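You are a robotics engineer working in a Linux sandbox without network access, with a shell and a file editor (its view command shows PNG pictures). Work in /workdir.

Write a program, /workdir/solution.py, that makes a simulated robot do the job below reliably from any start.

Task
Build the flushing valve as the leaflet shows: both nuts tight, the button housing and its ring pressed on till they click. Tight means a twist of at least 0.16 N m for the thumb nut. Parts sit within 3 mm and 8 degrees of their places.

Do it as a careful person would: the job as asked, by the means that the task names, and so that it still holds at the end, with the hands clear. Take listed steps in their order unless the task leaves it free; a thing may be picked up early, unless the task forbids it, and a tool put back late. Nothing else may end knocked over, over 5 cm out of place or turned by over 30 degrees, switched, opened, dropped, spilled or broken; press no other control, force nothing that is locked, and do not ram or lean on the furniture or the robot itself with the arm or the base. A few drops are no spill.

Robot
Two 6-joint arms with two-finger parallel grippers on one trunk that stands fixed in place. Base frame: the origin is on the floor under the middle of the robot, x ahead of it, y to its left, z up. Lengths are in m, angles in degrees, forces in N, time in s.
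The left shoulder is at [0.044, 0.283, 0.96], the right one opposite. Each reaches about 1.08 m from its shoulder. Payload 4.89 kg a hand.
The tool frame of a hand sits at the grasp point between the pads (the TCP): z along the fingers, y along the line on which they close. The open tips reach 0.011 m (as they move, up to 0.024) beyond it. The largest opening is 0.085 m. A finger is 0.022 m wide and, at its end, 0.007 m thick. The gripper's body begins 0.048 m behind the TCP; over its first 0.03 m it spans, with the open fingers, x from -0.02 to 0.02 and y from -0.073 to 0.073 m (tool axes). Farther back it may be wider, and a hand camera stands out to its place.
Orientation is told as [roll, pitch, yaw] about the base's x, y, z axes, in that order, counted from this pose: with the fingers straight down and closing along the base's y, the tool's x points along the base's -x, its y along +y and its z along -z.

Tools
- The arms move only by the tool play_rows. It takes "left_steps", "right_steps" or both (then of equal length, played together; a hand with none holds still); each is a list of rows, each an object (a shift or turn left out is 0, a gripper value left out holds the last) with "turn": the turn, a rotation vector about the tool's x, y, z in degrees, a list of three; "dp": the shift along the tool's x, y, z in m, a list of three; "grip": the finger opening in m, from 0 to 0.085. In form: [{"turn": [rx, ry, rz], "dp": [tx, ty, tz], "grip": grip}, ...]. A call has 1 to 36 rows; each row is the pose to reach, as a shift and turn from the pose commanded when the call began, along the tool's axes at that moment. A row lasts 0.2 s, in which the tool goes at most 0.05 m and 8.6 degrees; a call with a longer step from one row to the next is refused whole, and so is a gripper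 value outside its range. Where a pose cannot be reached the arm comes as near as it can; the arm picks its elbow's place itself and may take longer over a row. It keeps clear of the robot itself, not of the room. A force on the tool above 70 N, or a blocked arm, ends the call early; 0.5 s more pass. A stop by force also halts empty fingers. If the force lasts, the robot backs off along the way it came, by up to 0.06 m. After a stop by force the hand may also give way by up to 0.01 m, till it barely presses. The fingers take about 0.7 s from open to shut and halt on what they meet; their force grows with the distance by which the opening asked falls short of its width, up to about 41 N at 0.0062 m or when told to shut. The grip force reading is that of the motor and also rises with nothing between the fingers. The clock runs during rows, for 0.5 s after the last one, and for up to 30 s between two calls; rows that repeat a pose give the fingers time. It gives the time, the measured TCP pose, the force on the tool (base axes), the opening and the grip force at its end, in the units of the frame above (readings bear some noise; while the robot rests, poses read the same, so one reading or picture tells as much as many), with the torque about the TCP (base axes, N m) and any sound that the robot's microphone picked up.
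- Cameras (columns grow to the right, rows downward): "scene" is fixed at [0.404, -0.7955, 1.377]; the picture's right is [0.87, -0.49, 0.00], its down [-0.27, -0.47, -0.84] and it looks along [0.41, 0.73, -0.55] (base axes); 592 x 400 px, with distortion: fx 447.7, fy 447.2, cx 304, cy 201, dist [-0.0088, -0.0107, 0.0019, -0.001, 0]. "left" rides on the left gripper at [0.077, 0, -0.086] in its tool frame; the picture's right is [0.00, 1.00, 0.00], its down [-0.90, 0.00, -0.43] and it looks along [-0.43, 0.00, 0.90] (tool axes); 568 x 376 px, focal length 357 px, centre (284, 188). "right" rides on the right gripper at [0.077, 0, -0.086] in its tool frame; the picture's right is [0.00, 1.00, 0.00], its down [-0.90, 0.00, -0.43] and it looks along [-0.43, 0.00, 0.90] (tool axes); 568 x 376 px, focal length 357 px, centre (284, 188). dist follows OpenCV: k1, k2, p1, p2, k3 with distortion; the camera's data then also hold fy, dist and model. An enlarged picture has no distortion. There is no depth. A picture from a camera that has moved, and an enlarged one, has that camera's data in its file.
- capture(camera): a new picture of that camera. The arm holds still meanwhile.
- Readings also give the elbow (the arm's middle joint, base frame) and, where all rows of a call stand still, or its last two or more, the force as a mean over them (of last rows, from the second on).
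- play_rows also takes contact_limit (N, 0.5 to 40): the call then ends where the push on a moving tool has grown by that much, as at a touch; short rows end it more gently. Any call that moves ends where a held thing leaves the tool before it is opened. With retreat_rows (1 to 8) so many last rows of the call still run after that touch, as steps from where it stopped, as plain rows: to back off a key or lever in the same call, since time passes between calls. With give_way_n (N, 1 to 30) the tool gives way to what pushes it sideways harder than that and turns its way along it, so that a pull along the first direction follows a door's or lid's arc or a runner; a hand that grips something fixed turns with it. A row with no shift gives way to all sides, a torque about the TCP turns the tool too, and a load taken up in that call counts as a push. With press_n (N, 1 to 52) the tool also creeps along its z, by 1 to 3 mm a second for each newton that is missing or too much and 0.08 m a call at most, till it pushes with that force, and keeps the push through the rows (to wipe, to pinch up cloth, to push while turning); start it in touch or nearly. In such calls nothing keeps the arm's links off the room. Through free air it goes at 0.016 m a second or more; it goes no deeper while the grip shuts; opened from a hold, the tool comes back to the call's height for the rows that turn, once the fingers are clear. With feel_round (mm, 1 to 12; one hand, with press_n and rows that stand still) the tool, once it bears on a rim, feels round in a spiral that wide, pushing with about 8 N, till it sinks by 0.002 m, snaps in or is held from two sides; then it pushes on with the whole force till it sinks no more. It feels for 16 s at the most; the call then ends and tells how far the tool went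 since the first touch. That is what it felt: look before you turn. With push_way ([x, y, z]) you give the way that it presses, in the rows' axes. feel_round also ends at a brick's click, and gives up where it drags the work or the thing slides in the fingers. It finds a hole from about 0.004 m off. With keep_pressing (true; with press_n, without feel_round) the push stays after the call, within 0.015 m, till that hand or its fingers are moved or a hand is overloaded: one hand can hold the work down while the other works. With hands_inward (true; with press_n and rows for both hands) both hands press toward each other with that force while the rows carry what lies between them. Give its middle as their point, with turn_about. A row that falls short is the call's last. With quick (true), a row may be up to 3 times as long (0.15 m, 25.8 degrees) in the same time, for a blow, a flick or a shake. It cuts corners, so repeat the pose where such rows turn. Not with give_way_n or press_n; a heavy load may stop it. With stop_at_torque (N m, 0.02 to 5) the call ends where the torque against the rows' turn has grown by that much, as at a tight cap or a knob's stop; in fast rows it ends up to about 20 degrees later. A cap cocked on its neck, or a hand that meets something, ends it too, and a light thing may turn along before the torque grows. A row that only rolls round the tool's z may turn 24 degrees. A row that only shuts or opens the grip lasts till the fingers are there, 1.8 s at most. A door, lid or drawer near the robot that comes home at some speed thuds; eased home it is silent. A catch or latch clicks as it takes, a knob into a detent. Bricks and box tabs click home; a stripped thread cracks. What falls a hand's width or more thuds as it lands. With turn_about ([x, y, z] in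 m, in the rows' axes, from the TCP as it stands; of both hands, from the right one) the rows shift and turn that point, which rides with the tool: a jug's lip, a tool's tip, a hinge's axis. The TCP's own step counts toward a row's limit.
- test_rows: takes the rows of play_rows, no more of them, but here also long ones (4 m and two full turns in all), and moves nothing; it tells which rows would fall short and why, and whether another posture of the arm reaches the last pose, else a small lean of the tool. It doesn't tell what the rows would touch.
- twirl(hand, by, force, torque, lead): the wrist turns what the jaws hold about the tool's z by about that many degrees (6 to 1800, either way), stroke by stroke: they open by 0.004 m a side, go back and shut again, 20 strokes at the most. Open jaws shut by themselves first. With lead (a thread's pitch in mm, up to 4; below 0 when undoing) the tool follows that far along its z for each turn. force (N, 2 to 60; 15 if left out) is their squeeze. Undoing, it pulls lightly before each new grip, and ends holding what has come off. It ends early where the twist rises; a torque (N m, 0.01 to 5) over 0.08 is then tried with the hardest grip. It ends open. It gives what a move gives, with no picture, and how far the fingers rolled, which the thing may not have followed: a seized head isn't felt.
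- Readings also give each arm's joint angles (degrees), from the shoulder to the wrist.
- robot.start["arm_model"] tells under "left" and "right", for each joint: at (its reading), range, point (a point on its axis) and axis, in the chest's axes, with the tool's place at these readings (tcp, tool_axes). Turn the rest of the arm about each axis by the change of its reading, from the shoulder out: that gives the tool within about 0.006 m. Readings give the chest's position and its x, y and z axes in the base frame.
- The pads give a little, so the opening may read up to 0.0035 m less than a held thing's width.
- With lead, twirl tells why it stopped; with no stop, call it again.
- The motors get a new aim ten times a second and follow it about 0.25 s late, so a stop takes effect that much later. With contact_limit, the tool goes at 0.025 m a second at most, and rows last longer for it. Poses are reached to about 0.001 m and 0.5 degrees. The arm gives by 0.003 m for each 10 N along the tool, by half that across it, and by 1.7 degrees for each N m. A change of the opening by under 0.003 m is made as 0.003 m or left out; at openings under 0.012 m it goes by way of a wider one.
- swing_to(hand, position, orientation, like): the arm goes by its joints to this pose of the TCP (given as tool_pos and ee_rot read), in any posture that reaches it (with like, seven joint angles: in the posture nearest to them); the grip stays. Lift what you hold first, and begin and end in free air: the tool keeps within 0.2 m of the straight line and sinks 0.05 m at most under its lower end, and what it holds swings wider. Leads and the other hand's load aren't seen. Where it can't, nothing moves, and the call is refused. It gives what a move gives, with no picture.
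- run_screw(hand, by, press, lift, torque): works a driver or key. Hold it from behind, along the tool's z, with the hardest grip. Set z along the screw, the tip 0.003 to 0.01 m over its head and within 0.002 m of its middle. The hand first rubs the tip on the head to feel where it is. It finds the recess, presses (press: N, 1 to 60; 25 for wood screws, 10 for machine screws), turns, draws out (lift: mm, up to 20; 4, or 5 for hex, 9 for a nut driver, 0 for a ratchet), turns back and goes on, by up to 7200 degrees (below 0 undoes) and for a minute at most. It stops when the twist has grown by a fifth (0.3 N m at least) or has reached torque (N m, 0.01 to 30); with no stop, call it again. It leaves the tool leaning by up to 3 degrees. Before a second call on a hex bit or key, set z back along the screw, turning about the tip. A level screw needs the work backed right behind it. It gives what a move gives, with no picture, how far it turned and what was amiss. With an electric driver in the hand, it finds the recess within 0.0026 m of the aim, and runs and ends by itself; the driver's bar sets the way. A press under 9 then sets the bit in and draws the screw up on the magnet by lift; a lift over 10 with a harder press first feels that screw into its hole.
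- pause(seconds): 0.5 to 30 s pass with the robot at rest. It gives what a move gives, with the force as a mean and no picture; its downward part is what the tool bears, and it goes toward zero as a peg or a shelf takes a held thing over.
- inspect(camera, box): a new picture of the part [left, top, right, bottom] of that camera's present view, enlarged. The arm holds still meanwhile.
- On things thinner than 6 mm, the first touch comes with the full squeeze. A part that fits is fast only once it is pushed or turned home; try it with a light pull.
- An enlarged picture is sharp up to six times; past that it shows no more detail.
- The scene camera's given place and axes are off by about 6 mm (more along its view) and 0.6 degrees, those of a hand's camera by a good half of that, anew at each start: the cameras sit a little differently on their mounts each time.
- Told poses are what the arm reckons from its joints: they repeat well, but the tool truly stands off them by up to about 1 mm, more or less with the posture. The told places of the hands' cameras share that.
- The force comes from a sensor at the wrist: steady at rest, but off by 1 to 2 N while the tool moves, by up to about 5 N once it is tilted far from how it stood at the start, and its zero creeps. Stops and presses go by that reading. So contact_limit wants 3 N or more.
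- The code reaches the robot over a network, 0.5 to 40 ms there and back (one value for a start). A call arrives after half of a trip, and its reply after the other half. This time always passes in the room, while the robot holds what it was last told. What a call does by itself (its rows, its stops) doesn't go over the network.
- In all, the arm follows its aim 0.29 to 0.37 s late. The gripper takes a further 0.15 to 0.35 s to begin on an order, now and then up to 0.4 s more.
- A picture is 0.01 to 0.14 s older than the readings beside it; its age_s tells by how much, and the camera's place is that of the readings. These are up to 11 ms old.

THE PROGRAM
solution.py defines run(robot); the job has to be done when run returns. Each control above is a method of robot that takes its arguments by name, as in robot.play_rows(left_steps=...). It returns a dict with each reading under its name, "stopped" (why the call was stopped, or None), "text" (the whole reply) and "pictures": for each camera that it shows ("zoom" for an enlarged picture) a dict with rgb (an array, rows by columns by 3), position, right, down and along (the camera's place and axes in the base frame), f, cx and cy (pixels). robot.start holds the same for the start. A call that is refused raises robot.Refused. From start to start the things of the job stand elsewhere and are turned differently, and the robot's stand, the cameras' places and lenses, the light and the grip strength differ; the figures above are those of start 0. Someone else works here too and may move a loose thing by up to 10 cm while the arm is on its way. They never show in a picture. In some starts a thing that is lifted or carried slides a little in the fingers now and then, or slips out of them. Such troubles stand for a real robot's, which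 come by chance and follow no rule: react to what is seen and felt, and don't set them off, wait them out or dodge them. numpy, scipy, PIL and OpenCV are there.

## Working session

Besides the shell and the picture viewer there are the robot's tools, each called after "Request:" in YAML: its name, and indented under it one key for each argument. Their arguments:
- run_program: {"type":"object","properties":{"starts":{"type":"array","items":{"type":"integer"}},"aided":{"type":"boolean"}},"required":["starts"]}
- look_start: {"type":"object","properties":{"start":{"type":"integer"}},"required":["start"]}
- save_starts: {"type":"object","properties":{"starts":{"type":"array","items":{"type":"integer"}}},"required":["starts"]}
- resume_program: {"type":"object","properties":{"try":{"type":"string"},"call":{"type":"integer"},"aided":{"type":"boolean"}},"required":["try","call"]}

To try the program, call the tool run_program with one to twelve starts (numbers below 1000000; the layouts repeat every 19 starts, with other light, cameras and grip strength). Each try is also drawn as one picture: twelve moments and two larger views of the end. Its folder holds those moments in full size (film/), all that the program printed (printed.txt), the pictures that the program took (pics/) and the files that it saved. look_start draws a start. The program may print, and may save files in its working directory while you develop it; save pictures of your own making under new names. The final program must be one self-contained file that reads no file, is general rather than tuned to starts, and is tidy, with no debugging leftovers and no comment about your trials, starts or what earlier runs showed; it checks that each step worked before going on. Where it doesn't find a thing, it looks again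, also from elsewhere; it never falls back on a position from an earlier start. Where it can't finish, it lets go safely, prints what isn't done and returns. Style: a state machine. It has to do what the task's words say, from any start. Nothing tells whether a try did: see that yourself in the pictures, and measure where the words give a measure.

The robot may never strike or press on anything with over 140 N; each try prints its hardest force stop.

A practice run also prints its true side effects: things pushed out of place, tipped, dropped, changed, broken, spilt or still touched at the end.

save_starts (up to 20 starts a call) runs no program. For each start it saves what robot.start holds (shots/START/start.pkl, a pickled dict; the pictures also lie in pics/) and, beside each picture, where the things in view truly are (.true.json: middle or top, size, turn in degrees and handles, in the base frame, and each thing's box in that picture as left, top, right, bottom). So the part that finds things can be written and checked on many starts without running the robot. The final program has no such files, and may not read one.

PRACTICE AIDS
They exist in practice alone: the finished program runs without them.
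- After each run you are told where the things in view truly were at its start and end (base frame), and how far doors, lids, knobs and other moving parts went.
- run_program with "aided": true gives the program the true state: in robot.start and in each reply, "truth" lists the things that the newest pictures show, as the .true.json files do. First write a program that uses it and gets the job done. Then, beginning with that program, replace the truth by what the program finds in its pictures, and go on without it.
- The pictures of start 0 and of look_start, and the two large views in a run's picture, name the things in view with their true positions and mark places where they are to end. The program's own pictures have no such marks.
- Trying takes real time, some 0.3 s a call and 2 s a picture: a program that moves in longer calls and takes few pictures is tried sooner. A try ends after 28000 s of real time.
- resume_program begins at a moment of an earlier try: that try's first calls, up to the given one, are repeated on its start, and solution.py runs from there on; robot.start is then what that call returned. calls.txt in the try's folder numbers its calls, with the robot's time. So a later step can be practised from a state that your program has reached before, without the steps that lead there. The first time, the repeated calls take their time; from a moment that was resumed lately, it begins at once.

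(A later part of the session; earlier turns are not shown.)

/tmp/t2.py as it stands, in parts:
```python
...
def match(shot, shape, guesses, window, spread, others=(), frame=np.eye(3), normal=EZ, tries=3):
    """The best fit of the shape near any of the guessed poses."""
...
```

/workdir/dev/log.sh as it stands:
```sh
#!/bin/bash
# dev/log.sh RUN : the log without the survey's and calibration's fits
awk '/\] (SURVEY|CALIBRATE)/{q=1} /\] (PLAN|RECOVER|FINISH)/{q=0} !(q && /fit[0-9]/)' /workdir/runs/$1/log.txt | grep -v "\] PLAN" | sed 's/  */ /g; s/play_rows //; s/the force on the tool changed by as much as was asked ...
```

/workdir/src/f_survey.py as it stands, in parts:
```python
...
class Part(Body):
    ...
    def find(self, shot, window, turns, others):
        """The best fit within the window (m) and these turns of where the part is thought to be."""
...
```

```bash
cd /workdir && cat dev/l.sh dev/sum.sh dev/rec.sh dev/hooks.py; dev/l.sh 037_start30 160 180 230
```

```text
#!/bin/bash
cd /workdir; dev/log.sh $1 260 | awk -F'#' -v a=$2 -v b=$3 '{split($2,x,"]"); if (x[1]>=a&&x[1]<=b) print}' | sed 's/^[^#]*#//' | cut -c1-${4:-170} | grep -v "SURVEY\|base sup\|RECOVER"; echo
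#!/bin/bash
# dev/sum.sh PREFIX : unusual events of all runs with that prefix
cd /workdir/runs; for r in $1*; do echo "== $r $(tail -1 $r/log.txt | cut -c1-14)"; python3 - $r <<'P'
import sys,re
st=''
for l in open(sys.argv[1]+'/log.txt'):
    l=re.sub(r'  +',' ',l.strip()); h,b=l.split('] ',1); n=h.split('#')[1]
    if re.match(r'[A-Z_]{3,}\b',b) and not b.startswith('SETBACK'): st=b; continue
    out=None
    if b.startswith('SETBACK'): out=b[8:].split('; the comm')[0]
    elif ('left the tool' in b and 'PRESS ring' not in st) or 'thud' in b or 'crack' in b: out='LOST/THUD '+b[b.find(' z '):]
    elif b.startswith('in hand change'):
        v=[float(x) for x in re.findall(r'-?\d+\.\d*',b)]
        if max(map(abs,v[:3]))>1.8 or max(map(abs,v[3:6]))>2: out=b.split(' bias')[0]
    elif b.startswith('seated off'):
        v=[float(x) for x in re.findall(r'-?\d+\.\d*',b)]
        if max(map(abs,v))>2.0: out=b
    elif b.startswith('over seat'):
        v=float(b.split()[2]); k=' '.join(st.split()[1:-1])
        if v>{'seal':53,'large float':22,'nut':8.5,'ring':4,'housing':3}.get(k,1.5): out=b
    elif b.startswith('fit') and not st.startswith(('SURVEY',)):
        if float(re.search(r'sup (\S+)',b).group(1))<0.68: out=b.split(' d ')[0]
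    elif 'feel_round' in b or ": 52" in b: out=b.split(' F ')[0]
    if out: print(f'  #{n} {st}: {out}'[:170])
P
done
#!/bin/bash
# dev/rec.sh RUN [from] [to]: recovery events
cd /workdir; awk -F'#' -v a=${2:-0} -v b=${3:-99999} '{split($2,x,"]"); if (x[1]>=a&&x[1]<=b) print}' runs/$1/log.txt | grep -E "DROP|SETBACK|true |found \[\(|-> PICK.*\) \[|-> DRAW|left the tool|seated off" | grep -v "SETBACK dropped" | sed -E 's/^\[ *[0-9.]+ #([0-9]+)\] +/\1 /; s/array//g; s/ +/ /g; s/seated off.*/SEATED/; s/; the comm.*//; s/play_rows.*left the tool.*/LEFT/; s/ z \[.*//; s/[][(),'"'"']//g; s/\. / /g; s/ [0-9.]+s$//; s/-> PICK/P/; s/SETBACK/!/' | cut -c1-110 | awk '/SEATED/{printf "ok "; next} {print}'

import pickle as _pk, time as _time
_LOG=[]; _SHOTS=[]; _JOB=[None]
def say(*a):
    t=_JOB[0].link.readings.get('t',0) if _JOB[0] else 0
    _LOG.append(f'[{t:6.1f} #{_N[0]}] '+' '.join(str(x) for x in a)); open('log.txt','a').write(_LOG[-1]+'\n')
_N=[0]; STOP_AT_SURVEY=True
_call=Link.call
def _logged_call(self,control,**kw):
    _N[0]+=1
    r=_call(self,control,**kw)
    if control not in('capture','inspect'):
        side=kw.get('hand') or ('left' if 'left_steps' in kw else 'right' if 'right_steps' in kw else None)
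        extra={k:v for k,v in kw.items() if 'steps' not in k and k not in('seconds',)}
        snd=[f'{k}={v}' for k,v in r.items() if 'sound' in k or 'heard' in k]
        if r.get('stopped') or snd or control=='twirl' or 'press_n' in kw:
            say('   ',control,extra,'stopped=',str(r.get('stopped')).split('): ')[-1][:70],snd,'F',r.get(f'{side}_contact_force'),'T',r.get(f'{side}_ft_torque'),'z',r.get(f'{side}_tool_pos'),r.get(f'{side}_ee_rot') if control=='twirl' else '','gap',r.get(f'{side}_finger_gap'))
    return r
Link.call=_logged_call
_match=match
_QUIET=[]
def _name(shape): return next((k for k,v in {**SHAPES,**RODS}.items() if v.solids is shape.solids),'?')
def match(s,shape,guesses,window,spread,others=(),**kw):
    f=_match(s,shape,guesses,window,spread,others,**kw)
    d=(f.pose[:3,3]-guesses[0][:3,3])/MM; r=turn_vector(f.pose[:3,:3]@guesses[0][:3,:3].T)
    if _QUIET:
        if f.support<=_QUIET[0]: return f
        if _QUIET[0]>=0: _SHOTS.pop()
        _QUIET[0]=f.support
    n=len(_SHOTS)
    (say if not _QUIET else lambda m: _QUIET.__setitem__(slice(1,None),[m]))(f'    fit{n} {_name(shape)} sup {f.support:.2f} c {f.certainty:.2f} d {np.round(d,1)} r {np.round(r,1)} at {np.round(f.pose[:3,3]/MM,1)}')
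    _SHOTS.append(dict(rgb=s.rgb,f=s.f,cx=s.centre[0]+.5,cy=s.centre[1]+.5,camera=s.camera,kind=_name(shape),pose=f.pose,guess=guesses[0],support=f.support,
        others=[(_name(o.shape),o.pose) for o in list(others)+s.blockers[1:]],tool=s.blockers[0].pose if s.blockers else None,gap=getattr(s,'gap',None),tag=f'{_name(shape)} {f.support:.2f}/{f.certainty:.2f}',
        window=window,spread=spread,guesses=guesses,kw=kw))
    return f
_mk=Arm._shot
def _mk2(self,picture,held):
    s=_mk(self,picture,held); s.gap=self.gap; return s
Arm._shot=_mk2
_solve=solve_mount
def solve_mount(views,mount,target):
    m,f,miss=_solve(views,mount,target); d=inverse(CAMERA_MOUNT)@m
    say('    mount',len(views),np.round(d[:3,3]/MM,2),np.round(turn_vector(d[:3,:3]),2),'base',np.round(f[:3,3]/MM,1),np.round(f[:3,2],4),'miss',round(miss.max()/MM,2))
    return m,f,miss
def _wrap(name):
    def w(self):
        h=self.hold
        say(name.upper(),(f'{h.part.kind} {h.arm.side}' if h and name not in('plan','survey') else ''))
        try:
            t0=_time.process_time(); r=getattr(super(Dev,self),name)()
            if name=='plan': say('    ->',r.name,self.hold and (self.hold.part.kind,self.hold.arm.side,round(angle_between(self.hold.in_hand[:3,2],-EZ))),None if self.set_down_at is None else np.round(self.set_down_at[:2,3],3),f'{_time.process_time()-t0:.1f}s'); _keep(self,r)
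            if name=='check': say('    seated off',np.round((inverse(self.bench.base.pose@STEPS[len(self.bench.fitted)-1].seat)@h.part.pose)[:3,3]/MM,2))
            if name=='survey': say('    found',[(p.kind,np.round(p.place/MM),round(tilt(p.pose))) for p in self.bench.loose if p.kind in self.fallen or tilt(p.pose)>0.1])
            return r
        except Setback as e:
            say('  SETBACK',e)
            if name=='survey' and STOP_AT_SURVEY: self.effort=99
            raise
    return w
def _quiet(fn,*a):
    _QUIET[:]=[-1]
    try: return fn(*a)
    finally:
        if len(_QUIET)>1: say(_QUIET[1])
        _QUIET.clear()
class Dev(Job):
    def measure_in_hand(self):
        h=self.hold; a=h.in_hand; _quiet(super().measure_in_hand); b=h.in_hand
        say('    in hand change',np.round((b-a)[:3,3]/MM,2),np.round(turn_vector(b[:3,:3]@a[:3,:3].T),1),'bias',np.round(h.misjudged/MM,1))
    def check_grip(self):
        a=self.hold.arm; say(f'    grip {a.gap/MM:.1f} of {self.hold.grip.width} force',a._read('grasp_force')); return super().check_grip()
    def over_seat(self):
        o=super().over_seat(); say(f'    over seat {o/MM:.2f}  F',self.hold.arm.force); return o
for _s in State: setattr(Dev,_s.name.lower(),_wrap(_s.name.lower()))
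def _keep(job,state):
    robot=job.link.robot; job.link.robot=None; rd=job.link.readings; job.link.readings={k:v for k,v in rd.items() if k!='pictures'}
    st={k:v for k,v in robot.start.items() if k!='truth'}
    try: _KEPT[_N[0]]=_dill((job,state,st))
    finally: job.link.robot=robot; job.link.readings=rd
_KEPT={}
def _dill(x):
    import io
    class P(_pk.Pickler):
        def persistent_id(s,o):
            if isinstance(o,type) and globals().get(o.__name__) is o and o.__module__==Job.__module__: return ('c',o.__name__)
            if isinstance(o,State): return ('s',o.name)
            if isinstance(o,Shape): return next((('h',k) for k,v in SHAPES.items() if v is o),None)
            if isinstance(o,np.ndarray) and o.dtype==np.uint8 and o.ndim==3: return ('z',o.shape)
    b=io.BytesIO(); P(b).dump(x); return b.getvalue()
def _undill(b):
    import io
    class U(_pk.Unpickler):
        def persistent_load(s,i): return {'c':lambda n:globals()[n],'s':lambda n:State[n],'h':lambda n:SHAPES[n],'z':lambda n:np.zeros(n,np.uint8)}[i[0]](i[1])
    return U(io.BytesIO(b)).load()
def run(robot):
    _JOB[0]=job=Dev(robot)
    try: job.run()
    finally: _pk.dump(_SHOTS,open('shots.pkl','wb')); _pk.dump(_KEPT,open('kept.pkl','wb'))
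160] grip 17.7 of 26 force 37.6
161] fit65 seal sup 0.87 c 0.81 d [-0.8 0.9 -1. ] r [-0.3 0.2 -0. ] at [751.8 82.2 916.7]
161] in hand change [ 1.36 1.05 -0.02] [ 0. 1.2 -0. ] bias [ 0.2 -0. -0.3]
162] fit66 ? sup 0.92 c 0.89 d [-0.5 -0.3 0.5] r [-0.1 0.1 6.1] at [723.7 53. 741.6]
163] fit67 pin sup 0.98 c 0.91 d [-0.1 0.1 -0. ] r [-0. 0. -0.] at [723.7 53.1 741.1]
163] INSERT seal left
169] {'contact_limit': 5} stopped= TOUCH [] F [0.6, -0.9, 0.7] T [0.12, 0.09, 0.0] z [0.7246, 0.0539, 0.8524] gap 0.0177
169] grip 17.7 of 26 force 38.1
169] over seat 51.08 F [ 0.6 -0.9 0.7]
170] {'press_n': 8, 'feel_round': 2} stopped= the force on the tool passed its limit at 70 N (the readings are from [] F [0.3, 0.2, 1.6] T [-0.01, 0.03, 0.01] z [0.7242, 0.0533, 0.8493] gap 0.0177
171] {'press_n': 3} stopped= None [] F [0.5, -1.0, 0.5] T [0.17, 0.08, -0.01] z [0.7242, 0.0535, 0.8488] gap 0.0188
171] grip 18.8 of 26 force 37.3
171] over seat 47.48 F [ 0.5 -1. 0.5]
174] CHECK seal left
179] fit68 ? sup 0.89 c 0.87 d [ 0.2 0.1 -0.4] r [-0.1 0.1 19.9] at [724. 53.2 740.7]
180] fit69 seal sup 0.99 c 0.98 d [-0. 0.1 -0.6] r [-0.1 0.1 0. ] at [723.8 53.2 770.5]
180] seated off [-0.1 0.17 0. ]
180] -> PICK ('pipe', 'left', 0) None 0.1s
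180] PICK pipe left
```

```bash
cd /workdir && for r in runs/033* runs/037*; do echo -n "$(basename $r): "; awk '/INSERT seal/{f=1} /CHECK|AIM/{f=0} f && /over seat/{printf "%s ", $0 ~ /over seat/ ? gensub(/.*over seat ([-0-9.]+).*/,"\\1","g") : ""} f && /TOUCH/{printf "T "}' $r/log.txt 2>/dev/null || grep -A8 "INSERT seal" $r/log.txt | grep "over seat"; echo; done 2>&1 | cut -c1-200; grep -h "feel_round" runs/03[3-7]*/log.txt | sed 's/  */ /g' | cut -c1-200; grep -l "passed its limit" runs/03[3-7]*/log.txt
```

```text
033_start22: 47.77 
033_start23: 48.80 
033_start24: 49.42 
033_start25: 49.80 
033_start26: 48.14 
033_start27: 48.70 
033_start35: 48.10 
033_start37: 49.64 
037_start28: 49.79 49.79 
037_start29: 48.70 48.70 
037_start30: 51.08 47.48 
037_start31: 48.60 48.60 
037_start32: 50.25 50.25 
037_start33: 49.00 49.00 
037_start34: 48.99 48.99 
037_start36: 48.10 48.10 
037_start38: 49.20 49.20 
037_start39: 47.98 47.98 
037_start40: 49.22 49.22 
037_start41: 48.08 48.08 
[1277.1 #706] play_rows {'press_n': 8, 'feel_round': 2} stopped= it sank and bears again, or is held from two sides; the commanded pose [] F [-0.2, 0.6, 1.3] T [-0.05, -0.06, 0.03] z [0.739, 0.0037, 0
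[1300.7 #712] play_rows {'press_n': 8, 'feel_round': 2} stopped= None [] F [5.0, 3.6, 7.5] T [-0.29, -0.05, 0.09] z [0.7376, 0.0022, 0.9478] gap 0.04
[1309.2 #718] play_rows {'press_n': 8, 'feel_round': 2} stopped= it sank and bears again, or is held from two sides; the commanded pose [] F [0.6, 1.2, 0.7] T [-0.11, 0.09, 0.02] z [0.7385, 0.0026, 0.
[1325.7 #729] play_rows {'press_n': 8, 'feel_round': 2} stopped= it sank and bears again, or is held from two sides; the commanded pose [] F [-0.9, 1.0, 0.9] T [-0.08, -0.09, 0.03] z [0.739, 0.0034, 0
[ 971.5 #484] play_rows {'press_n': 8, 'feel_round': 2} stopped= None [] F [5.3, 0.7, 5.1] T [0.28, -0.29, 0.01] z [0.7072, -0.1387, 0.9464] gap 0.0401
[1024.5 #513] play_rows {'press_n': 8, 'feel_round': 2} stopped= None [] F [-2.9, 0.1, 5.9] T [0.06, -0.12, 0.01] z [0.7136, -0.1342, 0.9349] gap 0.056
[ 244.5 #170] play_rows {'press_n': 8, 'feel_round': 2} stopped= the force on the tool passed its limit at 70 N (the readings are from [] F [0.3, 0.2, 1.6] T [-0.01, 0.03, 0.01] z [0.7242, 0.0533, 0.8
[1094.2 #553] play_rows {'press_n': 8, 'feel_round': 2} stopped= None [] F [-4.6, 1.9, 7.8] T [0.07, 0.08, 0.05] z [0.7493, -0.0223, 0.9458] gap 0.04
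[ 807.9 #435] play_rows {'press_n': 8, 'feel_round': 2} stopped= None [] F [-1.6, 1.5, 7.8] T [0.02, 0.22, 0.01] z [0.6795, 0.0598, 0.9257] gap 0.0248
[ 945.3 #477] play_rows {'press_n': 8, 'feel_round': 2} stopped= it sank and bears again, or is held from two sides; the commanded pose [] F [0.2, 0.7, 1.7] T [-0.1, -0.01, 0.04] z [0.8245, 0.1262, 0.
runs/037_start30/log.txt
runs/037_start34/log.txt
```

```bash
cd /workdir && grep -n "passed its limit" runs/037_start34/log.txt | cut -c1-260; dev/l.sh 037_start34 325 345 220; ls runs/037_start34; cat runs/037_start34/printed.txt
```

```text
224:[ 476.6 #339]     play_rows {'contact_limit': 5} stopped= the force on the tool passed its limit at 70 N (the readings are from  [] F [0.0, 1.3, 3.9] T [-0.21, 0.07, 0.02] z [0.8276, 0.1251, 0.9076]  gap 0.0317
327] grip 48.1 of 48 force 56.5
328] grip 48.1 of 48 force 57.0
328] AIM bridge left
331] grip 48.1 of 48 force 54.2
332] fit113 bridge sup 0.91 c 0.88 d [ 0.2 2.3 -6.3] r [24.2 -3.6 -0.3] at [748.9 116.9 912. ]
332] in hand change [-0.17 -0.09 5.94] [-0.1 -0.5 0.2] bias [-0.2 -0. 0.3]
333] fit114 ? sup 0.87 c 0.81 d [0.4 0.3 0.5] r [ 0. -0.2 5.9] at [826.2 125.9 741.3]
333] INSERT bridge left
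339] {'contact_limit': 5} stopped= the force on the tool passed its limit at 70 N (the readings are from [] F [0.0, 1.3, 3.9] T [-0.21, 0.07, 0.02] z [0.8276, 0.1251, 0.9076] gap 0.0317
339] grip 31.7 of 48 force 3.3
339] SETBACK the bridge is not in the fingers

calls.txt
film
film.png
kept.pkl
log.txt
pics
printed.txt
shots.pkl
solution.py
insert: the bridge is not in the fingers
```

```bash
cd /workdir && sed -n '337,342p' runs/037_start34/calls.txt | cut -c1-400; sed -n '169,172p' runs/037_start30/calls.txt | cut -c1-400; dev/l.sh 037_start38 380 420 240; dev/rec.sh 037_start38
```

```text
337 473.0 s play_rows
338 473.8 s play_rows
339 476.6 s play_rows
340 478.4 s play_rows
341 480.6 s play_rows
342 485.7 s play_rows
169 241.7 s play_rows
170 244.5 s play_rows
171 247.5 s play_rows
172 248.8 s play_rows
381] grip 24.9 of 24.5 force 38.6
382] grip 24.9 of 24.5 force 39.1
382] AIM nut right
384] grip 24.9 of 24.5 force 39.0
385] fit128 nut sup 0.99 c 0.96 d [-0.2 0.1 -0.4] r [ 0.1 0.4 -0. ] at [730.5 6.7 920.6]
385] in hand change [0.18 0.08 0.39] [-0.1 0.4 -0. ] bias [-0.1 -0. 0.1]
386] fit129 ? sup 0.79 c 0.77 d [ 0.2 0.6 -0.2] r [0.2 0.1 5.9] at [741.9 38. 740.5]
386] fit130 ? sup 0.79 c 0.77 d [-0. 0. -0.1] r [0. 0. 0.] at [741.9 38. 740.5]
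387] fit131 stud sup 1.00 c 0.94 d [ 0.3 -0.3 -0. ] r [ 0. 0. -0.] at [706.7 10. 740.7]
387] INSERT nut right
391] {'contact_limit': 5} stopped= TOUCH [] F [0.0, -1.3, 1.2] T [0.19, 0.0, 0.01] z [0.7057, 0.0099, 0.9254] gap 0.0249
391] grip 24.9 of 24.5 force 38.1
391] over seat 7.12 F [ 0. -1.3 1.2]
391] over seat 7.12 F [ 0. -1.3 1.2]
391] TIGHTEN nut right
394] twirl {'hand': 'right', 'by': 1800, 'force': 15, 'torque': 0.22, 'lead': 1.25} stopped= None [] F [-0.2, -0.8, 1.3] T [0.12, -0.03, 0.0] z [0.7056, 0.0094, 0.9194] [0.4, 0.3, -126.7] gap 0.0372
396] twirl {'hand': 'right', 'by': 1800, 'force': 15, 'torque': 0.22, 'lead': 1.25} stopped= None [] F [-0.5, -0.9, 1.3] T [0.15, -0.06, 0.0] z [0.7066, 0.0086, 0.9188] [-0.1, -0.2, -126.1] gap 0.0372
398] twirl {'hand': 'right', 'by': 1800, 'force': 15, 'torque': 0.22, 'lead': 1.25} stopped= the grip shut on nothing [] F [-0.3, -0.7, 1.0] T [0.11, -0.04, 0.01] z [0.7058, 0.0086, 0.9256] [-0.8, 0.0, 106.0] gap 0.0
398] SETBACK the nut does not get tight

78 P large float left 0 0.75 0.245
97 P pipe left 0 0.66 0.26
117 -> DRAW_BASE base left 45 None
ok ok ok ok ok ok 398 ! the nut does not get tight
439 found nut 706 9 888 0
ok ok ok 531 LEFT
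531 ! the right arm was stopped: stopped in row 9 right hand: the held thing left the tool
570 found large button  702 -179 746 91
570 P large button right 90  0.733 -0.154
626 found large button  708 -140 761 91
626 P large button right 55  0.728 -0.141
ok ok 
```

```bash
cd /workdir && dev/rec.sh 037_start36; dev/l.sh 037_start36 425 440 200;  dev/l.sh 037_start36 640 670 200
```

```text
80 P pipe left 15 0.87 0.08
100 P seal left 0 0.69 0.125
154 -> DRAW_BASE base right 60 None
201 P nut left 15 0.81 0.11
ok ok ok ok 376 ! the bridge is not where it was
419 found bridge  839 -436 752 179
419 P ring right 0  0.675 -0.415
438 ! no hand gets at what is needed next
480 found bridge  840 -437 741 0
ok ok ok ok ok 659 LEFT
659 ! the right arm was stopped: stopped in row 13 right hand: the held thing left the tool
738 ! not found on the table: large button
425] fit140 ring sup 0.94 c 0.92 d [-0. 0.1 0.1] r [0. 0.1 0. ] at [ 695.5 -440.3 741.4]
429] grip 55.6 of 56 force 45.0
430] grip 55.6 of 56 force 45.8
430] SET_DOWN ring right
432] grip 55.6 of 56 force 45.7
433] fit141 ring sup 0.93 c 0.92 d [-0.1 0.2 -0.1] r [0.1 0.2 0. ] at [ 675.5 -415.3 782. ]
433] in hand change [0.1 0.19 0.08] [-0. 0.2 -0. ] bias [ 0.1 -0. -0.1]
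434] {'contact_limit': 4} stopped= TOUCH [] F [0.2, 0.3, 0.8] T [-0.06, 0.0, 0.01] z [0.6748, -0.4149, 0.7633] gap 0.0556
438] fit142 ring sup 0.93 c 0.90 d [-0.5 -0.1 0.1] r [0. 0. 0.] at [ 674.2 -414.9 741.4]
438] SETBACK no hand gets at what is needed next

641] grip 15.6 of 15.4 force 45.4
641] over seat -0.08 F [-0.5 0.3 4.4]
641] over seat -0.08 F [-0.5 0.3 4.4]
641] CHECK small button right
646] fit195 ? sup 0.76 c 0.73 d [0.7 0.4 0.5] r [ 0.1 -0.5 19.1] at [753.5 -17.6 741.7]
646] fit196 ? sup 0.76 c 0.73 d [ 0. -0. 0.1] r [ 0. -0. -0.] at [753.5 -17.6 741.8]
647] fit197 small button sup 1.00 c 0.96 d [-1.2 -0.8 0.3] r [-0.1 -0. 1.7] at [753.1 -18.5 912.5]
647] seated off [ 0.19 -0.92 0. ]
647] -> PICK ('large button', 'right', 0) None 0.0s
647] PICK large button right
650] fit198 large button sup 1.00 c 0.98 d [ 1.9 -1.1 -1.5] r [-0. -0.1 8.5] at [ 669.8 -252.8 739.8]
653] fit199 large button sup 1.00 c 0.98 d [ 1.1 0.1 -1.1] r [ 0. -0.1 0.2] at [ 670.2 -252.8 740.2]
657] grip 40.0 of 39.8 force 45.0
658] grip 40.0 of 39.8 force 45.4
658] AIM large button right
659] {} stopped= the held thing left the tool; the commanded pose is now the measured o ['heard=thud'] F [0.4, -0.1, 0.4] T [0.01, 0.01, 0.01] z [0.7071, -0.1049, 0.9859] gap 0.0099
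659] SETBACK the right arm was stopped: stopped in row 13 (right hand): the held thing left the tool; the commanded pose is now the measured one
660] {} stopped= None ['heard=thud'] F [0.0, 0.1, 0.5] T [-0.02, -0.01, 0.0] z [0.7068, -0.1044, 0.9858] gap 0.0577
```

```bash
cd /workdir && cat src/b_shapes.py src/f_survey.py
```

```text
# ---------------------------------------------------------------- models of the parts

@dataclass
class Solid:
    """An upright tube cut by planes (normal . point <= offset); lengths in m."""
    at: np.ndarray
    inner: float
    outer: float
    low: float
    high: float
    planes: list
    outline: np.ndarray

    def hides(self, points, eye, slack=0.2 * MM):
        """Which of the points the solid hides from the eye."""
        rays = eye - points
        first, last = np.zeros(len(points)), np.ones(len(points))
        for normal, offset in [(EZ, self.high), (-EZ, -self.low)] + self.planes:
            rate = rays @ normal
            rate = np.where(np.abs(rate) < 1e-9, 1e-9, rate)
            crossing = (offset - slack - points @ normal) / rate
            first = np.where(rate < 0, np.maximum(first, crossing), first)
            last = np.where(rate > 0, np.minimum(last, crossing), last)
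        start, run = points[:, :2] - self.at, rays[:, :2]
        closest = -(start * run).sum(1) / np.maximum((run * run).sum(1), 1e-12)

        def radius(share):
            return norm(start + run * share[:, None])

        return ((first < last) & (radius(np.clip(closest, first, last)) < self.outer - slack)
                & (np.maximum(radius(first), radius(last)) > self.inner + slack))


class Shape:
    """Sharp edges and solids of a part. Built in mm, z up, the origin under its middle."""
    SPACING = 1.5

    def __init__(self):
        self.points, self.tangents = np.zeros((0, 3)), np.zeros((0, 3))
        self.walls, self.solids = [], []

    def _add(self, points, tangents):
        self.points = np.vstack([self.points, points * MM])
        self.tangents = np.vstack([self.tangents, tangents])
        return self

    def circles(self, *rims, at=(0, 0), arc=(0, 360)):
        for radius, z in rims:
            count = max(16, int(np.radians(arc[1] - arc[0]) * radius / self.SPACING))
            a = np.radians(np.interp(np.arange(count) + 0.5, (0, count), arc))
            self._add(np.stack([at[0] + radius * np.cos(a), at[1] + radius * np.sin(a), z + 0 * a], 1),
                      np.stack([-np.sin(a), np.cos(a), 0 * a], 1))
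        return self

    def lines(self, *corners):
        for a, b in zip(np.array(corners, float), np.array(corners[1:], float)):
            count = max(2, int(norm(b - a) / self.SPACING))
            share = (np.arange(count)[:, None] + 0.5) / count
            self._add(a + (b - a) * share, np.tile(unit(b - a), (count, 1)))
        return self

    def tube(self, inner, outer, low, high, at=(0, 0), planes=(), round_wall=True):
        at, planes = np.array(at) * MM, [(normal, offset * MM) for normal, offset in planes]
        a = np.linspace(0, 2 * np.pi, 24, endpoint=False)
        outline = np.stack([at[0] + outer * MM * np.cos(a), at[1] + outer * MM * np.sin(a), 0 * a], 1)
        for normal, offset in planes:
            outline -= np.maximum(outline @ normal - offset, 0)[:, None] * normal
        outline = np.vstack([outline + EZ * low * MM, outline + EZ * high * MM])
        solid = Solid(at, inner * MM if inner else -1.0, outer * MM, low * MM, high * MM, planes, outline)
        self.solids.append(solid)
        if round_wall and high - low > 3:
            self.walls.append(solid)
        return self

    def box(self, xs, ys, zs, hole=0):
        planes = [(-EX, -xs[0]), (EX, xs[1]), (-EY, -ys[0]), (EY, ys[1])]
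        return self.tube(hole, 2 * np.hypot(max(np.abs(xs)), max(np.abs(ys))), *zs, planes=planes, round_wall=False)

    def slab(self, half_x, half_y, height, hole=0):
        corners = [(half_x, half_y), (-half_x, half_y), (-half_x, -half_y), (half_x, -half_y)]
        for z in (0, height):
            self.lines(*[(x, y, z) for x, y in corners + corners[:1]])
        for x, y in corners:
            self.lines((x, y, 0), (x, y, height))
        return self.box((-half_x, half_x), (-half_y, half_y), (0, height), hole)

    def squashed(self, axis, share):
        """The shape as it looks when squeezed to this share of its width along the axis."""
        shape, squeeze = Shape(), np.eye(3) - (1 - share) * np.outer(axis, axis)
        shape.points, shape.tangents, shape.solids = self.points @ squeeze, unit(self.tangents @ squeeze), self.solids
        return shape

    @property
    def outline(self):
        return np.vstack([solid.outline for solid in self.solids])

    def edges_from(self, eye):
        """Points and tangents of the sharp edges, and of the round walls' flanks as the eye sees them."""
        points, tangents = [self.points], [self.tangents]
        for wall in self.walls:
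            to_eye = eye[:2] - wall.at
            if norm(to_eye) < 1.3 * wall.outer:
                continue
            z = np.arange(wall.low + MM, wall.high - 0.5 * MM, self.SPACING * MM)
            for side in (1, -1):
                angle = heading(to_eye) + side * np.degrees(np.arccos(wall.outer / norm(to_eye)))
                foot = np.append(wall.at, 0) + wall.outer * direction(angle)
                if all(foot @ normal <= offset for normal, offset in wall.planes):
                    points.append(foot + z[:, None] * EZ)
                    tangents.append(np.tile(EZ, (len(z), 1)))
        return np.vstack(points), np.vstack(tangents)


POST_X = 45 * MM
PIN_TOP, POST_TOP, STUD_TOP = 82 * MM, 135 * MM, 159 * MM


def base_shape():
    pin, post, stud = PIN_TOP / MM, POST_TOP / MM, STUD_TOP / MM
    shape = Shape().slab(68, 58, 6)
    shape.circles((55, 6), (55, 18), (30, 18), (30, 28.4), (6, pin - 2), (4, pin))
    shape.tube(0, 55, 6, 18).tube(0, 30, 18, 28.4).tube(0, 6, 28.4, pin - 2).tube(0, 4, pin - 2.5, pin)
    for at in ((POST_X / MM, 0), (-POST_X / MM, 0)):
        shape.circles((7, post), (4, stud - 2), (3, stud), at=at)
        shape.tube(0, 7, 18, post, at).tube(0, 4, post, stud - 2, at).tube(0, 3, stud - 2.5, stud, at)
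    return shape


def float_shape(radius, height):
    shape = Shape().circles((15.6, height - 1.2), (16.8, height), (radius - 1.5, height), (radius, height - 1.5),
                            (15.6, 1.2), (16.8, 0), (radius - 1.5, 0), (radius, 1.5))
    return shape.tube(15.6, radius, 1.5, height - 1.5).tube(16.8, radius - 1.5, 0, height, round_wall=False)


def button_shape(flat, side, dot_x, dot_radius):
    """A piece of a 40 mm cylinder on the given side (+1 or -1) of its flat face at x = flat."""
    radius, height, middle = 19.9, 23.8, 0 if side > 0 else 180
    half_arc, half_chord = np.degrees(np.arccos(side * flat / radius)), np.sqrt(radius ** 2 - flat ** 2)
    shape = Shape().circles((radius, 0), (radius, height), arc=(middle - half_arc, middle + half_arc))
    shape.circles((dot_radius, height + 0.6), at=(dot_x, 0))
    shape.lines(*[(flat, y * half_chord, z * height) for y, z in ((1, 0), (1, 1), (-1, 1), (-1, 0), (1, 0))])
    return shape.tube(0, radius, 0, height, planes=[(-side * EX, -side * flat)])


SHAPES = {
    "base": base_shape(),
    "seal": Shape().circles((28, 0), (28, 4), (13, 4), (13, 14), (6.5, 14), (6.5, 0))
                   .tube(6.5, 28, 0, 4).tube(6.5, 13, 4, 14),
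    "pipe": Shape().circles((21.1, 0), (21.1, 11.5), (15.1, 111.5), (12.1, 113), (8, 0))
                   .tube(6.5, 21.1, 0, 11.5).tube(12.1, 15.1, 11.5, 111.5).tube(12.1, 13.5, 111, 113),
    "large float": float_shape(27, 34),
    "small float": float_shape(23, 20),
    "bridge": Shape().slab(58, 24, 10, hole=16).circles((16, 0), (16, 10))
                     .circles((4.7, 10), at=(45, 0)).circles((4.7, 10), at=(-45, 0)),
    "nut": Shape().circles((8, 0), (12.3, 4.8), (12.3, 17), (4.2, 17), (4.2, 0))
                  .tube(4.2, 8, 0, 4.8).tube(4.2, 12.3, 4.8, 17),
    "housing": Shape().circles((21, 0), (16.3, 0), (24.5, 20), (24.5, 35.2), (21.4, 36), (20.6, 35.2), (20.6, 26))
                      .tube(15.1, 21, 0, 20).tube(0, 24.5, 20, 26).tube(20.6, 24.5, 26, 35.2)
                      .tube(21.4, 23.7, 34.7, 36),
    "small button": button_shape(4.5, 1, 12.2, 3),
    "large button": button_shape(3.5, -1, -8.3, 6),
    "ring": Shape().circles((28, 0), (25.6, 0), (28, 12), (25, 15), (21, 15), (21, 11))
                   .tube(24.7, 28, 0, 12).tube(21, 25, 11, 15, round_wall=False),
}


def rod_shape(radius, tip_radius, top, length):
    top /= MM
    shape = Shape().circles((radius, top - 2), (tip_radius, top))
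    return shape.tube(0, radius, top - length, top - 2).tube(0, tip_radius, top - 2.5, top)


RODS = {"pin": rod_shape(6, 4, PIN_TOP, 25), "stud": rod_shape(4, 3, STUD_TOP, 13)}


@dataclass(eq=False)
class Body:
    """A shape at a pose."""
    shape: Shape
    pose: np.ndarray

    @property
    def outline(self):
        return apply(self.pose, self.shape.outline)

    def hides(self, points, eye):
        to_own = inverse(self.pose)
        points, eye = apply(to_own, points), apply(to_own, eye)
        return np.any([solid.hides(points, eye) for solid in self.shape.solids], axis=0)


class Assembly:
    """Bodies that move as one, as a shape in the frame of the first; only the marks among them lend it their edges."""

    def __init__(self, bodies, marks):
        back = inverse(bodies[0].pose)
        self.solids, self.marks = ([Body(body.shape, back @ body.pose) for body in some] for some in (bodies, marks))
        self.outline = np.vstack([mark.outline for mark in self.marks])
        self.points = np.vstack([apply(mark.pose, mark.shape.points) for mark in self.marks])

    def edges_from(self, eye):
        edges = [(mark.pose, *mark.shape.edges_from(apply(inverse(mark.pose), eye))) for mark in self.marks]
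        return (np.vstack([apply(where, points) for where, points, _ in edges]),
                np.vstack([tangents @ where[:3, :3].T for where, _, tangents in edges]))


# ---------------------------------------------------------------- finding things on the table

class Colour(IntEnum):
    UNSEEN, WOOD, PLAIN, RED, GREEN, BLUE, YELLOW = range(7)


COLOURS = {"base": Colour.PLAIN, "seal": Colour.RED, "pipe": Colour.PLAIN, "large float": Colour.BLUE,
           "small float": Colour.GREEN, "bridge": Colour.PLAIN, "nut": Colour.YELLOW, "housing": Colour.PLAIN,
           "small button": Colour.GREEN, "large button": Colour.BLUE, "ring": Colour.PLAIN}
# The turn after which a part looks the same again; the others are round.
PERIODS = {"base": 180, "bridge": 180, "small button": 360, "large button": 360}
MIDDLES = {kind: (points.min(0) + points.max(0)) / 2 for kind, points in SURFACES.items()}
# The tilts about its own y at which a part that has fallen may lie.
TIPPED = {"seal": (180,), "pipe": (93,), "large float": (90,), "small float": (90,), "bridge": (),
          "nut": (90, 180), "housing": (85, 180), "small button": (90, -90, 180), "large button": (90, -90, 180),
          "ring": (90, 180)}
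FARTHEST_X = 1.16


def resting(kind, spot, axes):
    """The pose of a part that rests on the table with these axes and its middle over the spot."""
    return pose(spot - axes @ MIDDLES[kind] * [1, 1, 0] - (SHAPES[kind].outline @ axes[2]).min() * EZ, axes)


class Part(Body):
    def __init__(self, kind, where, shape=None):
        super().__init__(shape or SHAPES[kind], where)
        self.kind = kind

    @property
    def place(self):
        return self.pose[:3, 3]

    @property
    def middle(self):
        return apply(self.pose, MIDDLES[self.kind])

    @property
    def top(self):
        return self.outline[:, 2].max()

    @property
    def foot(self):
        return self.outline[:, 2].min()

    @property
    def surface(self):
        return apply(self.pose, SURFACES[self.kind])

    @property
    def lies(self):
        return 30 < tilt(self.pose) < 150

    def turns(self, step, within=180):
        """The turns about the vertical, in steps of so many degrees, that make it look different."""
        within = min(within, 180 if self.lies else PERIODS.get(self.kind, 0) / 2)
        return step * np.arange(-(within // step), within // step + 1)

    def find(self, shot, window, turns, others):
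        """The best fit within the window (m) and these turns of where the part is thought to be."""
        guesses = [turned_about(self.pose, self.middle, turn(EZ, angle)) for angle in turns]
        standing = (5, 5, 3, 0.4, 0.4, 5 if self.kind in PERIODS else 0.1)
        spread = standing if tilt(self.pose) < 0.1 else ANY_WAY
        fit = match(shot, self.shape, guesses, window, spread, others)
        if 0.3 < fit.support < 0.8:
            fit = max(fit, match(shot, self.shape, [fit.pose], 0.004, spread, others), key=Match.merit)
        return fit

    def take_pose(self, fit, table_z):
        """Takes the pose of the fit, made to rest on the table if it nearly does."""
        self.pose = fit.pose
        if self.foot < table_z + 4.5 * MM:
            self.pose = shifted(self.pose, fit.sight * (table_z - self.foot) / fit.sight[2])
            if tilt(self.pose) < 2.5:
                self.pose = fit.standing_at(table_z)
        if self.lies and self.kind not in PERIODS:
            self.pose = pose(self.place, turn(EZ, heading(self.pose[:3, 2])) @ turn(EY, tilt(self.pose)))


def footprint(*outlines):
    """The convex outline, seen from above, round all these points."""
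    return cv2.convexHull(np.vstack(outlines)[:, :2].astype(np.float32))


def distance_from(area, points):
    return min(-cv2.pointPolygonTest(area, (float(x), float(y)), True) for x, y in footprint(points)[:, 0])


def evenly(points, count):
    return points[np.linspace(0, len(points) - 1, min(count, len(points))).astype(int)]


class View:
    """A wide picture of the table with its pixels sorted by colour, as against the colour of the wood."""

    def __init__(self, shot, known):
        self.shot = shot
        red, green, blue = cv2.split(cv2.GaussianBlur(shot.rgb.astype(np.float32), (0, 0), 1.0) + 8)
        redness, yellowness = np.log(red / green), np.log(green / blue)
        woody = (redness > 0.03) & (yellowness > 0.2) & (green > 60)
        woody |= not woody.any()
        redness, yellowness, light = (a - np.median(a[woody]) for a in (redness, yellowness, np.log(green)))
        self.colours = np.select(
            [redness > 0.45, (redness < -0.55) & (yellowness < -0.5), redness < -0.55, yellowness > 0.3,
             (yellowness < -0.15) | (light < -1)],
            [Colour.RED, Colour.BLUE, Colour.GREEN, Colour.YELLOW, Colour.PLAIN], Colour.WOOD).astype(np.uint8)
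        for body in shot.blockers:
            self.blot_out(body, Colour)
        for part in known:
            self.blot_out(part)

    def blot_out(self, body, colours=None):
        """Marks what the body covers as unseen; what has another colour than a part may be a thing lying on it."""
        covered = np.zeros_like(self.colours)
        for solid in body.shape.solids:
            pixels = self.shot.project(apply(body.pose, solid.outline))
            hull = cv2.convexHull(np.rint(np.clip(pixels, -9999, 9999)).astype(np.int32))
            cv2.polylines(cv2.fillConvexPoly(covered, hull, 1), [hull], True, 1, 7)
        colours = colours or (Colour.WOOD, Colour.PLAIN, COLOURS[body.kind])
        self.colours[(covered > 0) & np.isin(self.colours, list(colours))] = Colour.UNSEEN

    def at(self, image, points):
        """The image's values where the points show, and 0 for those outside the picture."""
        pixels = np.rint(self.shot.project(points)).astype(int)
        inside = self.shot.shows(pixels)
        return image[pixels[..., 1] * inside, pixels[..., 0] * inside] * inside

    def shows_colour_of(self, part):
        return (self.at(self.colours, part.surface) == COLOURS[part.kind]).mean() > 0.25

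    def patches(self):
        """Masks of the patches that are not wood, a little widened and with their holes filled."""
        labels, count = ndimage.label(ndimage.binary_dilation(self.colours > Colour.WOOD, np.ones((5, 5))))
        return [ndimage.binary_fill_holes(labels == label) for label in range(1, count + 1) if (labels == label).sum() > 150]

    def likeness(self, patch, points, places):
        """How well a thing with these surface points suits the patch at each place: all on it, with wood all round."""
        rim = footprint(points)[:, 0]
        rim = evenly(np.vstack([np.linspace(a, b, 1 + int(norm(b - a) / MM)) for a, b in zip(rim, np.roll(rim, 1, 0))]), 24)
        outward = unit(rim - rim.mean(0))
        far_side = (places - self.shot.eye)[:, :2] @ outward.T > 0
        rim = places[:, None] + np.pad(rim + 0.011 * outward, ((0, 0), (0, 1)))
        rim[..., 2] += far_side * min(points[:, 2].max(), 0.035)
        on = np.where(patch, 1, 0.7 * (self.colours == Colour.UNSEEN))
        round_it = np.where(patch, 0, np.where(self.colours == Colour.WOOD, 1, 0.8))
        return self.at(on, places[:, None] + evenly(points, 60)).mean(1) ** 2 * self.at(round_it, rim).mean(1)

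    def suspects(self, patch, kinds, fallen, spots):
        """The parts that the patch may show, each at the spot that suits it best; the fallen kinds may be tipped."""
        pixels, spots = np.bincount(self.colours[patch], minlength=len(Colour)), spots[self.at(patch, spots)]
        kinds = [kind for kind in kinds if pixels[COLOURS[kind]] > (0.25 * patch.sum() if COLOURS[kind] == Colour.PLAIN else 30)]
        for kind in kinds if len(spots) else ():
            for angle in (0, *TIPPED[kind]) if kind in fallen else (0,):
                part, trials = Part(kind, pose(axes=turn(EY, angle))), []
                for yaw in part.turns(15):
                    where = resting(kind, np.zeros(3), turn(EZ, yaw) @ turn(EY, angle))
                    marks = self.likeness(patch, apply(where, SURFACES[kind]), spots)
                    trials.append((marks.max(), shifted(where, spots[marks.argmax()])))
                mark, part.pose = max(trials, key=lambda trial: trial[0])
                if mark > 0.55:
                    yield part


class Table:
    """A map of where the views show bare wood, and of the large things, like the leaflet, that stand on it."""
    CELL = 0.005
    GRID = np.stack(np.meshgrid(np.arange(0.45, 1.30, CELL), np.arange(-0.85, 0.85, CELL), TABLE_Z, indexing="ij"), -1)[:, :, 0]

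    def __init__(self, views, parts):
        for view, part in product(views, parts):
            view.blot_out(part)
        seen = np.array([view.at(view.colours, self.GRID) for view in views])
        wood = ndimage.binary_opening((seen == Colour.WOOD).sum(0) > (seen > Colour.WOOD).sum(0), iterations=2)
        top = np.zeros(wood.shape, np.uint8)
        cv2.fillConvexPoly(top, cv2.convexHull(np.argwhere(wood)[:, ::-1].astype(np.int32)), 1)
        other = ndimage.binary_opening((seen > Colour.WOOD).any(0) & ~wood & (top > 0), iterations=2)
        self.room = ndimage.distance_transform_edt((top > 0) & ~other) * self.CELL
        large = ndimage.binary_opening(other, np.ones((13, 13)))
        sides = self.GRID[large & ~ndimage.binary_erosion(large)][::2]
        self.obstacles = np.vstack([sides + z * EZ for z in np.arange(0.01, 0.3, 0.02)])

    def spots(self, near, within, margin):
        """Spots with this much of the table round them, the nearest first."""
        spots = self.GRID[::3, ::3][self.room[::3, ::3] > margin]
        distances = norm((spots - near)[:, :2])
        return list(spots[np.argsort(distances)][:(distances < within).sum()])
```

View /workdir/runs/037_start36/film.png

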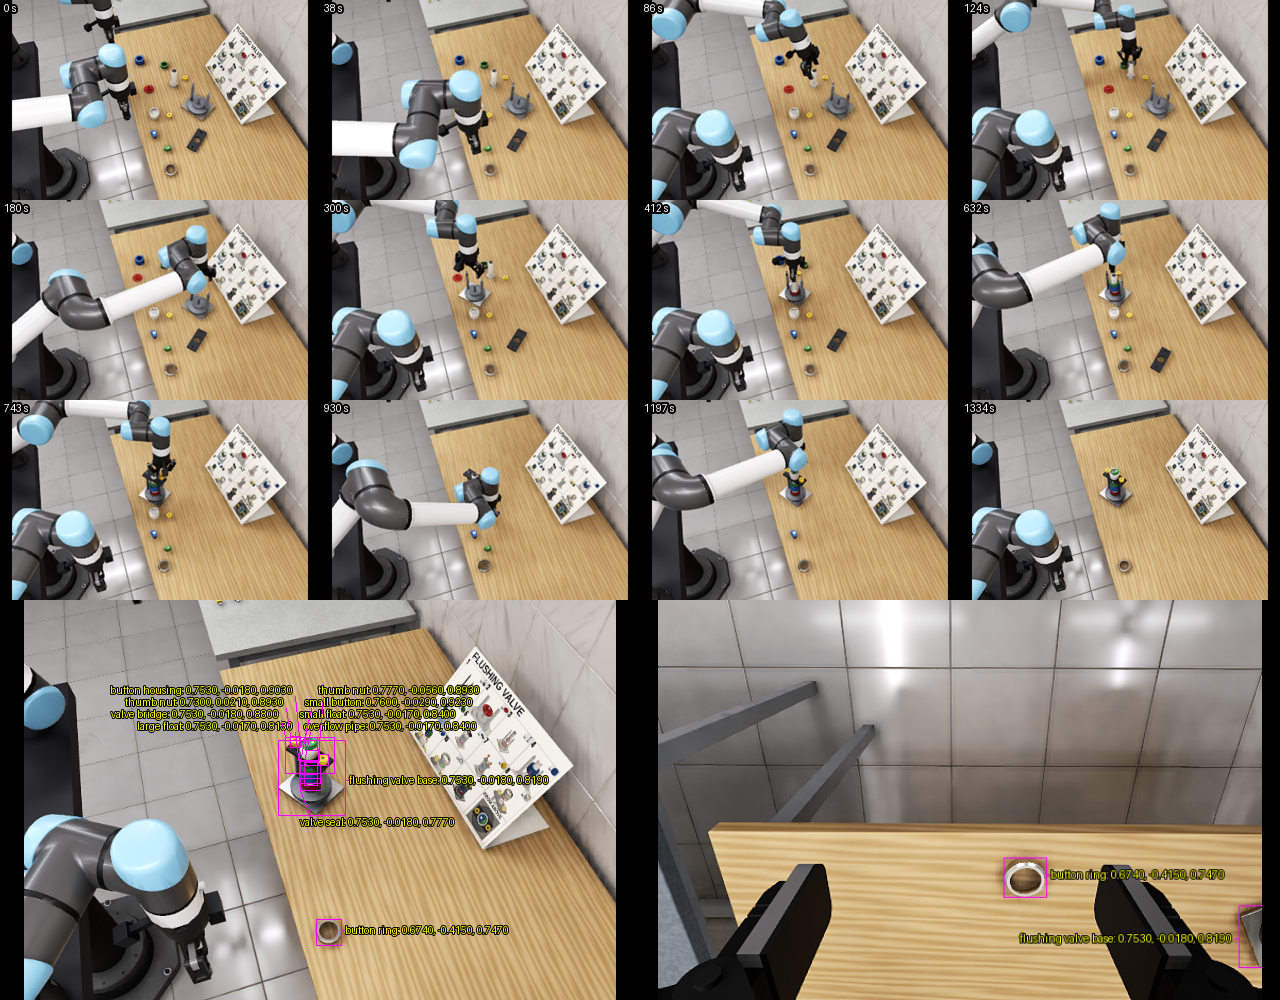

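```bash
cd /workdir && python3 - <<'P'
import glob,re
for f in sorted(glob.glob('runs/0[23]*/log.txt')):
    L=open(f).read().splitlines(); st=''; t0=0; 
    for l in L:
        l=re.sub(r'  +',' ',l.strip()); 
        try: h,b=l.split('] ',1)
        except: continue
        t=float(h[1:].split('#')[0])
        if re.match(r'[A-Z_]{3,}\b',b) and not b.startswith('SETBACK'):
            st=b
            if b.startswith(('AIM','SET_DOWN')) and last.startswith('PICK'): t0=t
            last=b
        if 'left the tool' in b and b.startswith('play') and 'PRESS' not in st:
            print(f[5:-8],st,round(t-t0,1),b[b.find(' z '):])
        if b.startswith('SETBACK') and 'not in the fingers' in b: print(f[5:-8],st,round(t-t0,1),b)
P
```

```text
020_start6 AIM bridge right 4.2  z [0.8572, -0.1619, 0.9416] gap 0.0368
020_start7 SET_DOWN pipe left 1.8  z [0.9104, 0.1089, 0.9881] gap 0.0
021_start9 AIM bridge right 2.6  z [0.941, -0.3569, 0.9363] gap 0.02
024_start2 AIM housing right 2.0  z [0.6921, -0.2812, 0.9592] gap 0.0151
025_start14 AIM large float left 2.8  z [0.8121, 0.2113, 0.9547] gap 0.0168
025_start14 SET_DOWN large button right 9.6 SETBACK the large button is not in the fingers
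025_start14 RECOVER large button right 10.0  z [0.7601, -0.1244, 0.8033] gap 0.0
025_start16 SET_DOWN housing right 3.8  z [0.795, -0.369, 0.9121] gap 0.0343
025_start21 AIM small button right 1.7  z [0.772, -0.4094, 0.8259] gap 0.0
025_start21 PICK small button right 74.1 SETBACK the small button is not in the fingers
025_start21 PICK small button right 151.0 SETBACK the small button is not in the fingers
025_start21 RECOVER small button right 153.3  z [0.7883, -0.4413, 0.8275] gap 0.0
025_start21 PICK small button right 226.2 SETBACK the small button is not in the fingers
025_start21 RECOVER small button right 228.2  z [0.7899, -0.4551, 0.8218] gap 0.0
025_start21 SET_DOWN small button right 3.7  z [0.7553, -0.5139, 0.8139] gap 0.0
025_start21 AIM small button right 3.0  z [0.8491, -0.2529, 0.9224] gap 0.0
025_start21 SET_DOWN small button right 7.0  z [0.8528, -0.2705, 0.8043] gap 0.0
026_start10 SET_DOWN bridge right 3.1  z [0.9049, -0.2223, 0.8177] gap 0.0
027_start10 PICK seal left 29.1 SETBACK the seal is not in the fingers
027_start15 AIM seal left 6.9 SETBACK the seal is not in the fingers
027_start16 PICK seal right 23.2 SETBACK the seal is not in the fingers
027_start18 PICK seal right 150.8 SETBACK the seal is not in the fingers
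027_start18 PICK seal right 297.6 SETBACK the seal is not in the fingers
027_start3 PICK seal right 25.9 SETBACK the seal is not in the fingers
027_start3 PICK seal right 270.6 SETBACK the seal is not in the fingers
027_start5 PICK seal right 29.8  z [0.6377, -0.0326, 0.7707] gap 0.0211
027_start5 PICK seal right 29.8 SETBACK the seal is not in the fingers
027_start5 PICK seal right 286.5 SETBACK the seal is not in the fingers
033_start37 AIM pipe right 1.6  z [0.7665, 0.0785, 0.9529] gap 0.0
033_start37 AIM pipe right 1.7  z [0.8097, -0.392, 0.9478] gap 0.0
037_start34 INSERT bridge left 16.9 SETBACK the bridge is not in the fingers
037_start36 AIM large button right 3.2  z [0.7071, -0.1049, 0.9859] gap 0.0099
037_start38 AIM large button right 2.5  z [0.7097, -0.1659, 0.9502] gap 0.0
037_start39 INSERT housing right 15.9  z [0.8105, -0.1594, 0.9468] gap 0.0
037_start39 INSERT housing right 15.9 SETBACK the housing is not in the fingers
037_start40 PICK bridge right 36.8  z [0.7753, -0.2072, 0.7785] gap 0.0367
```

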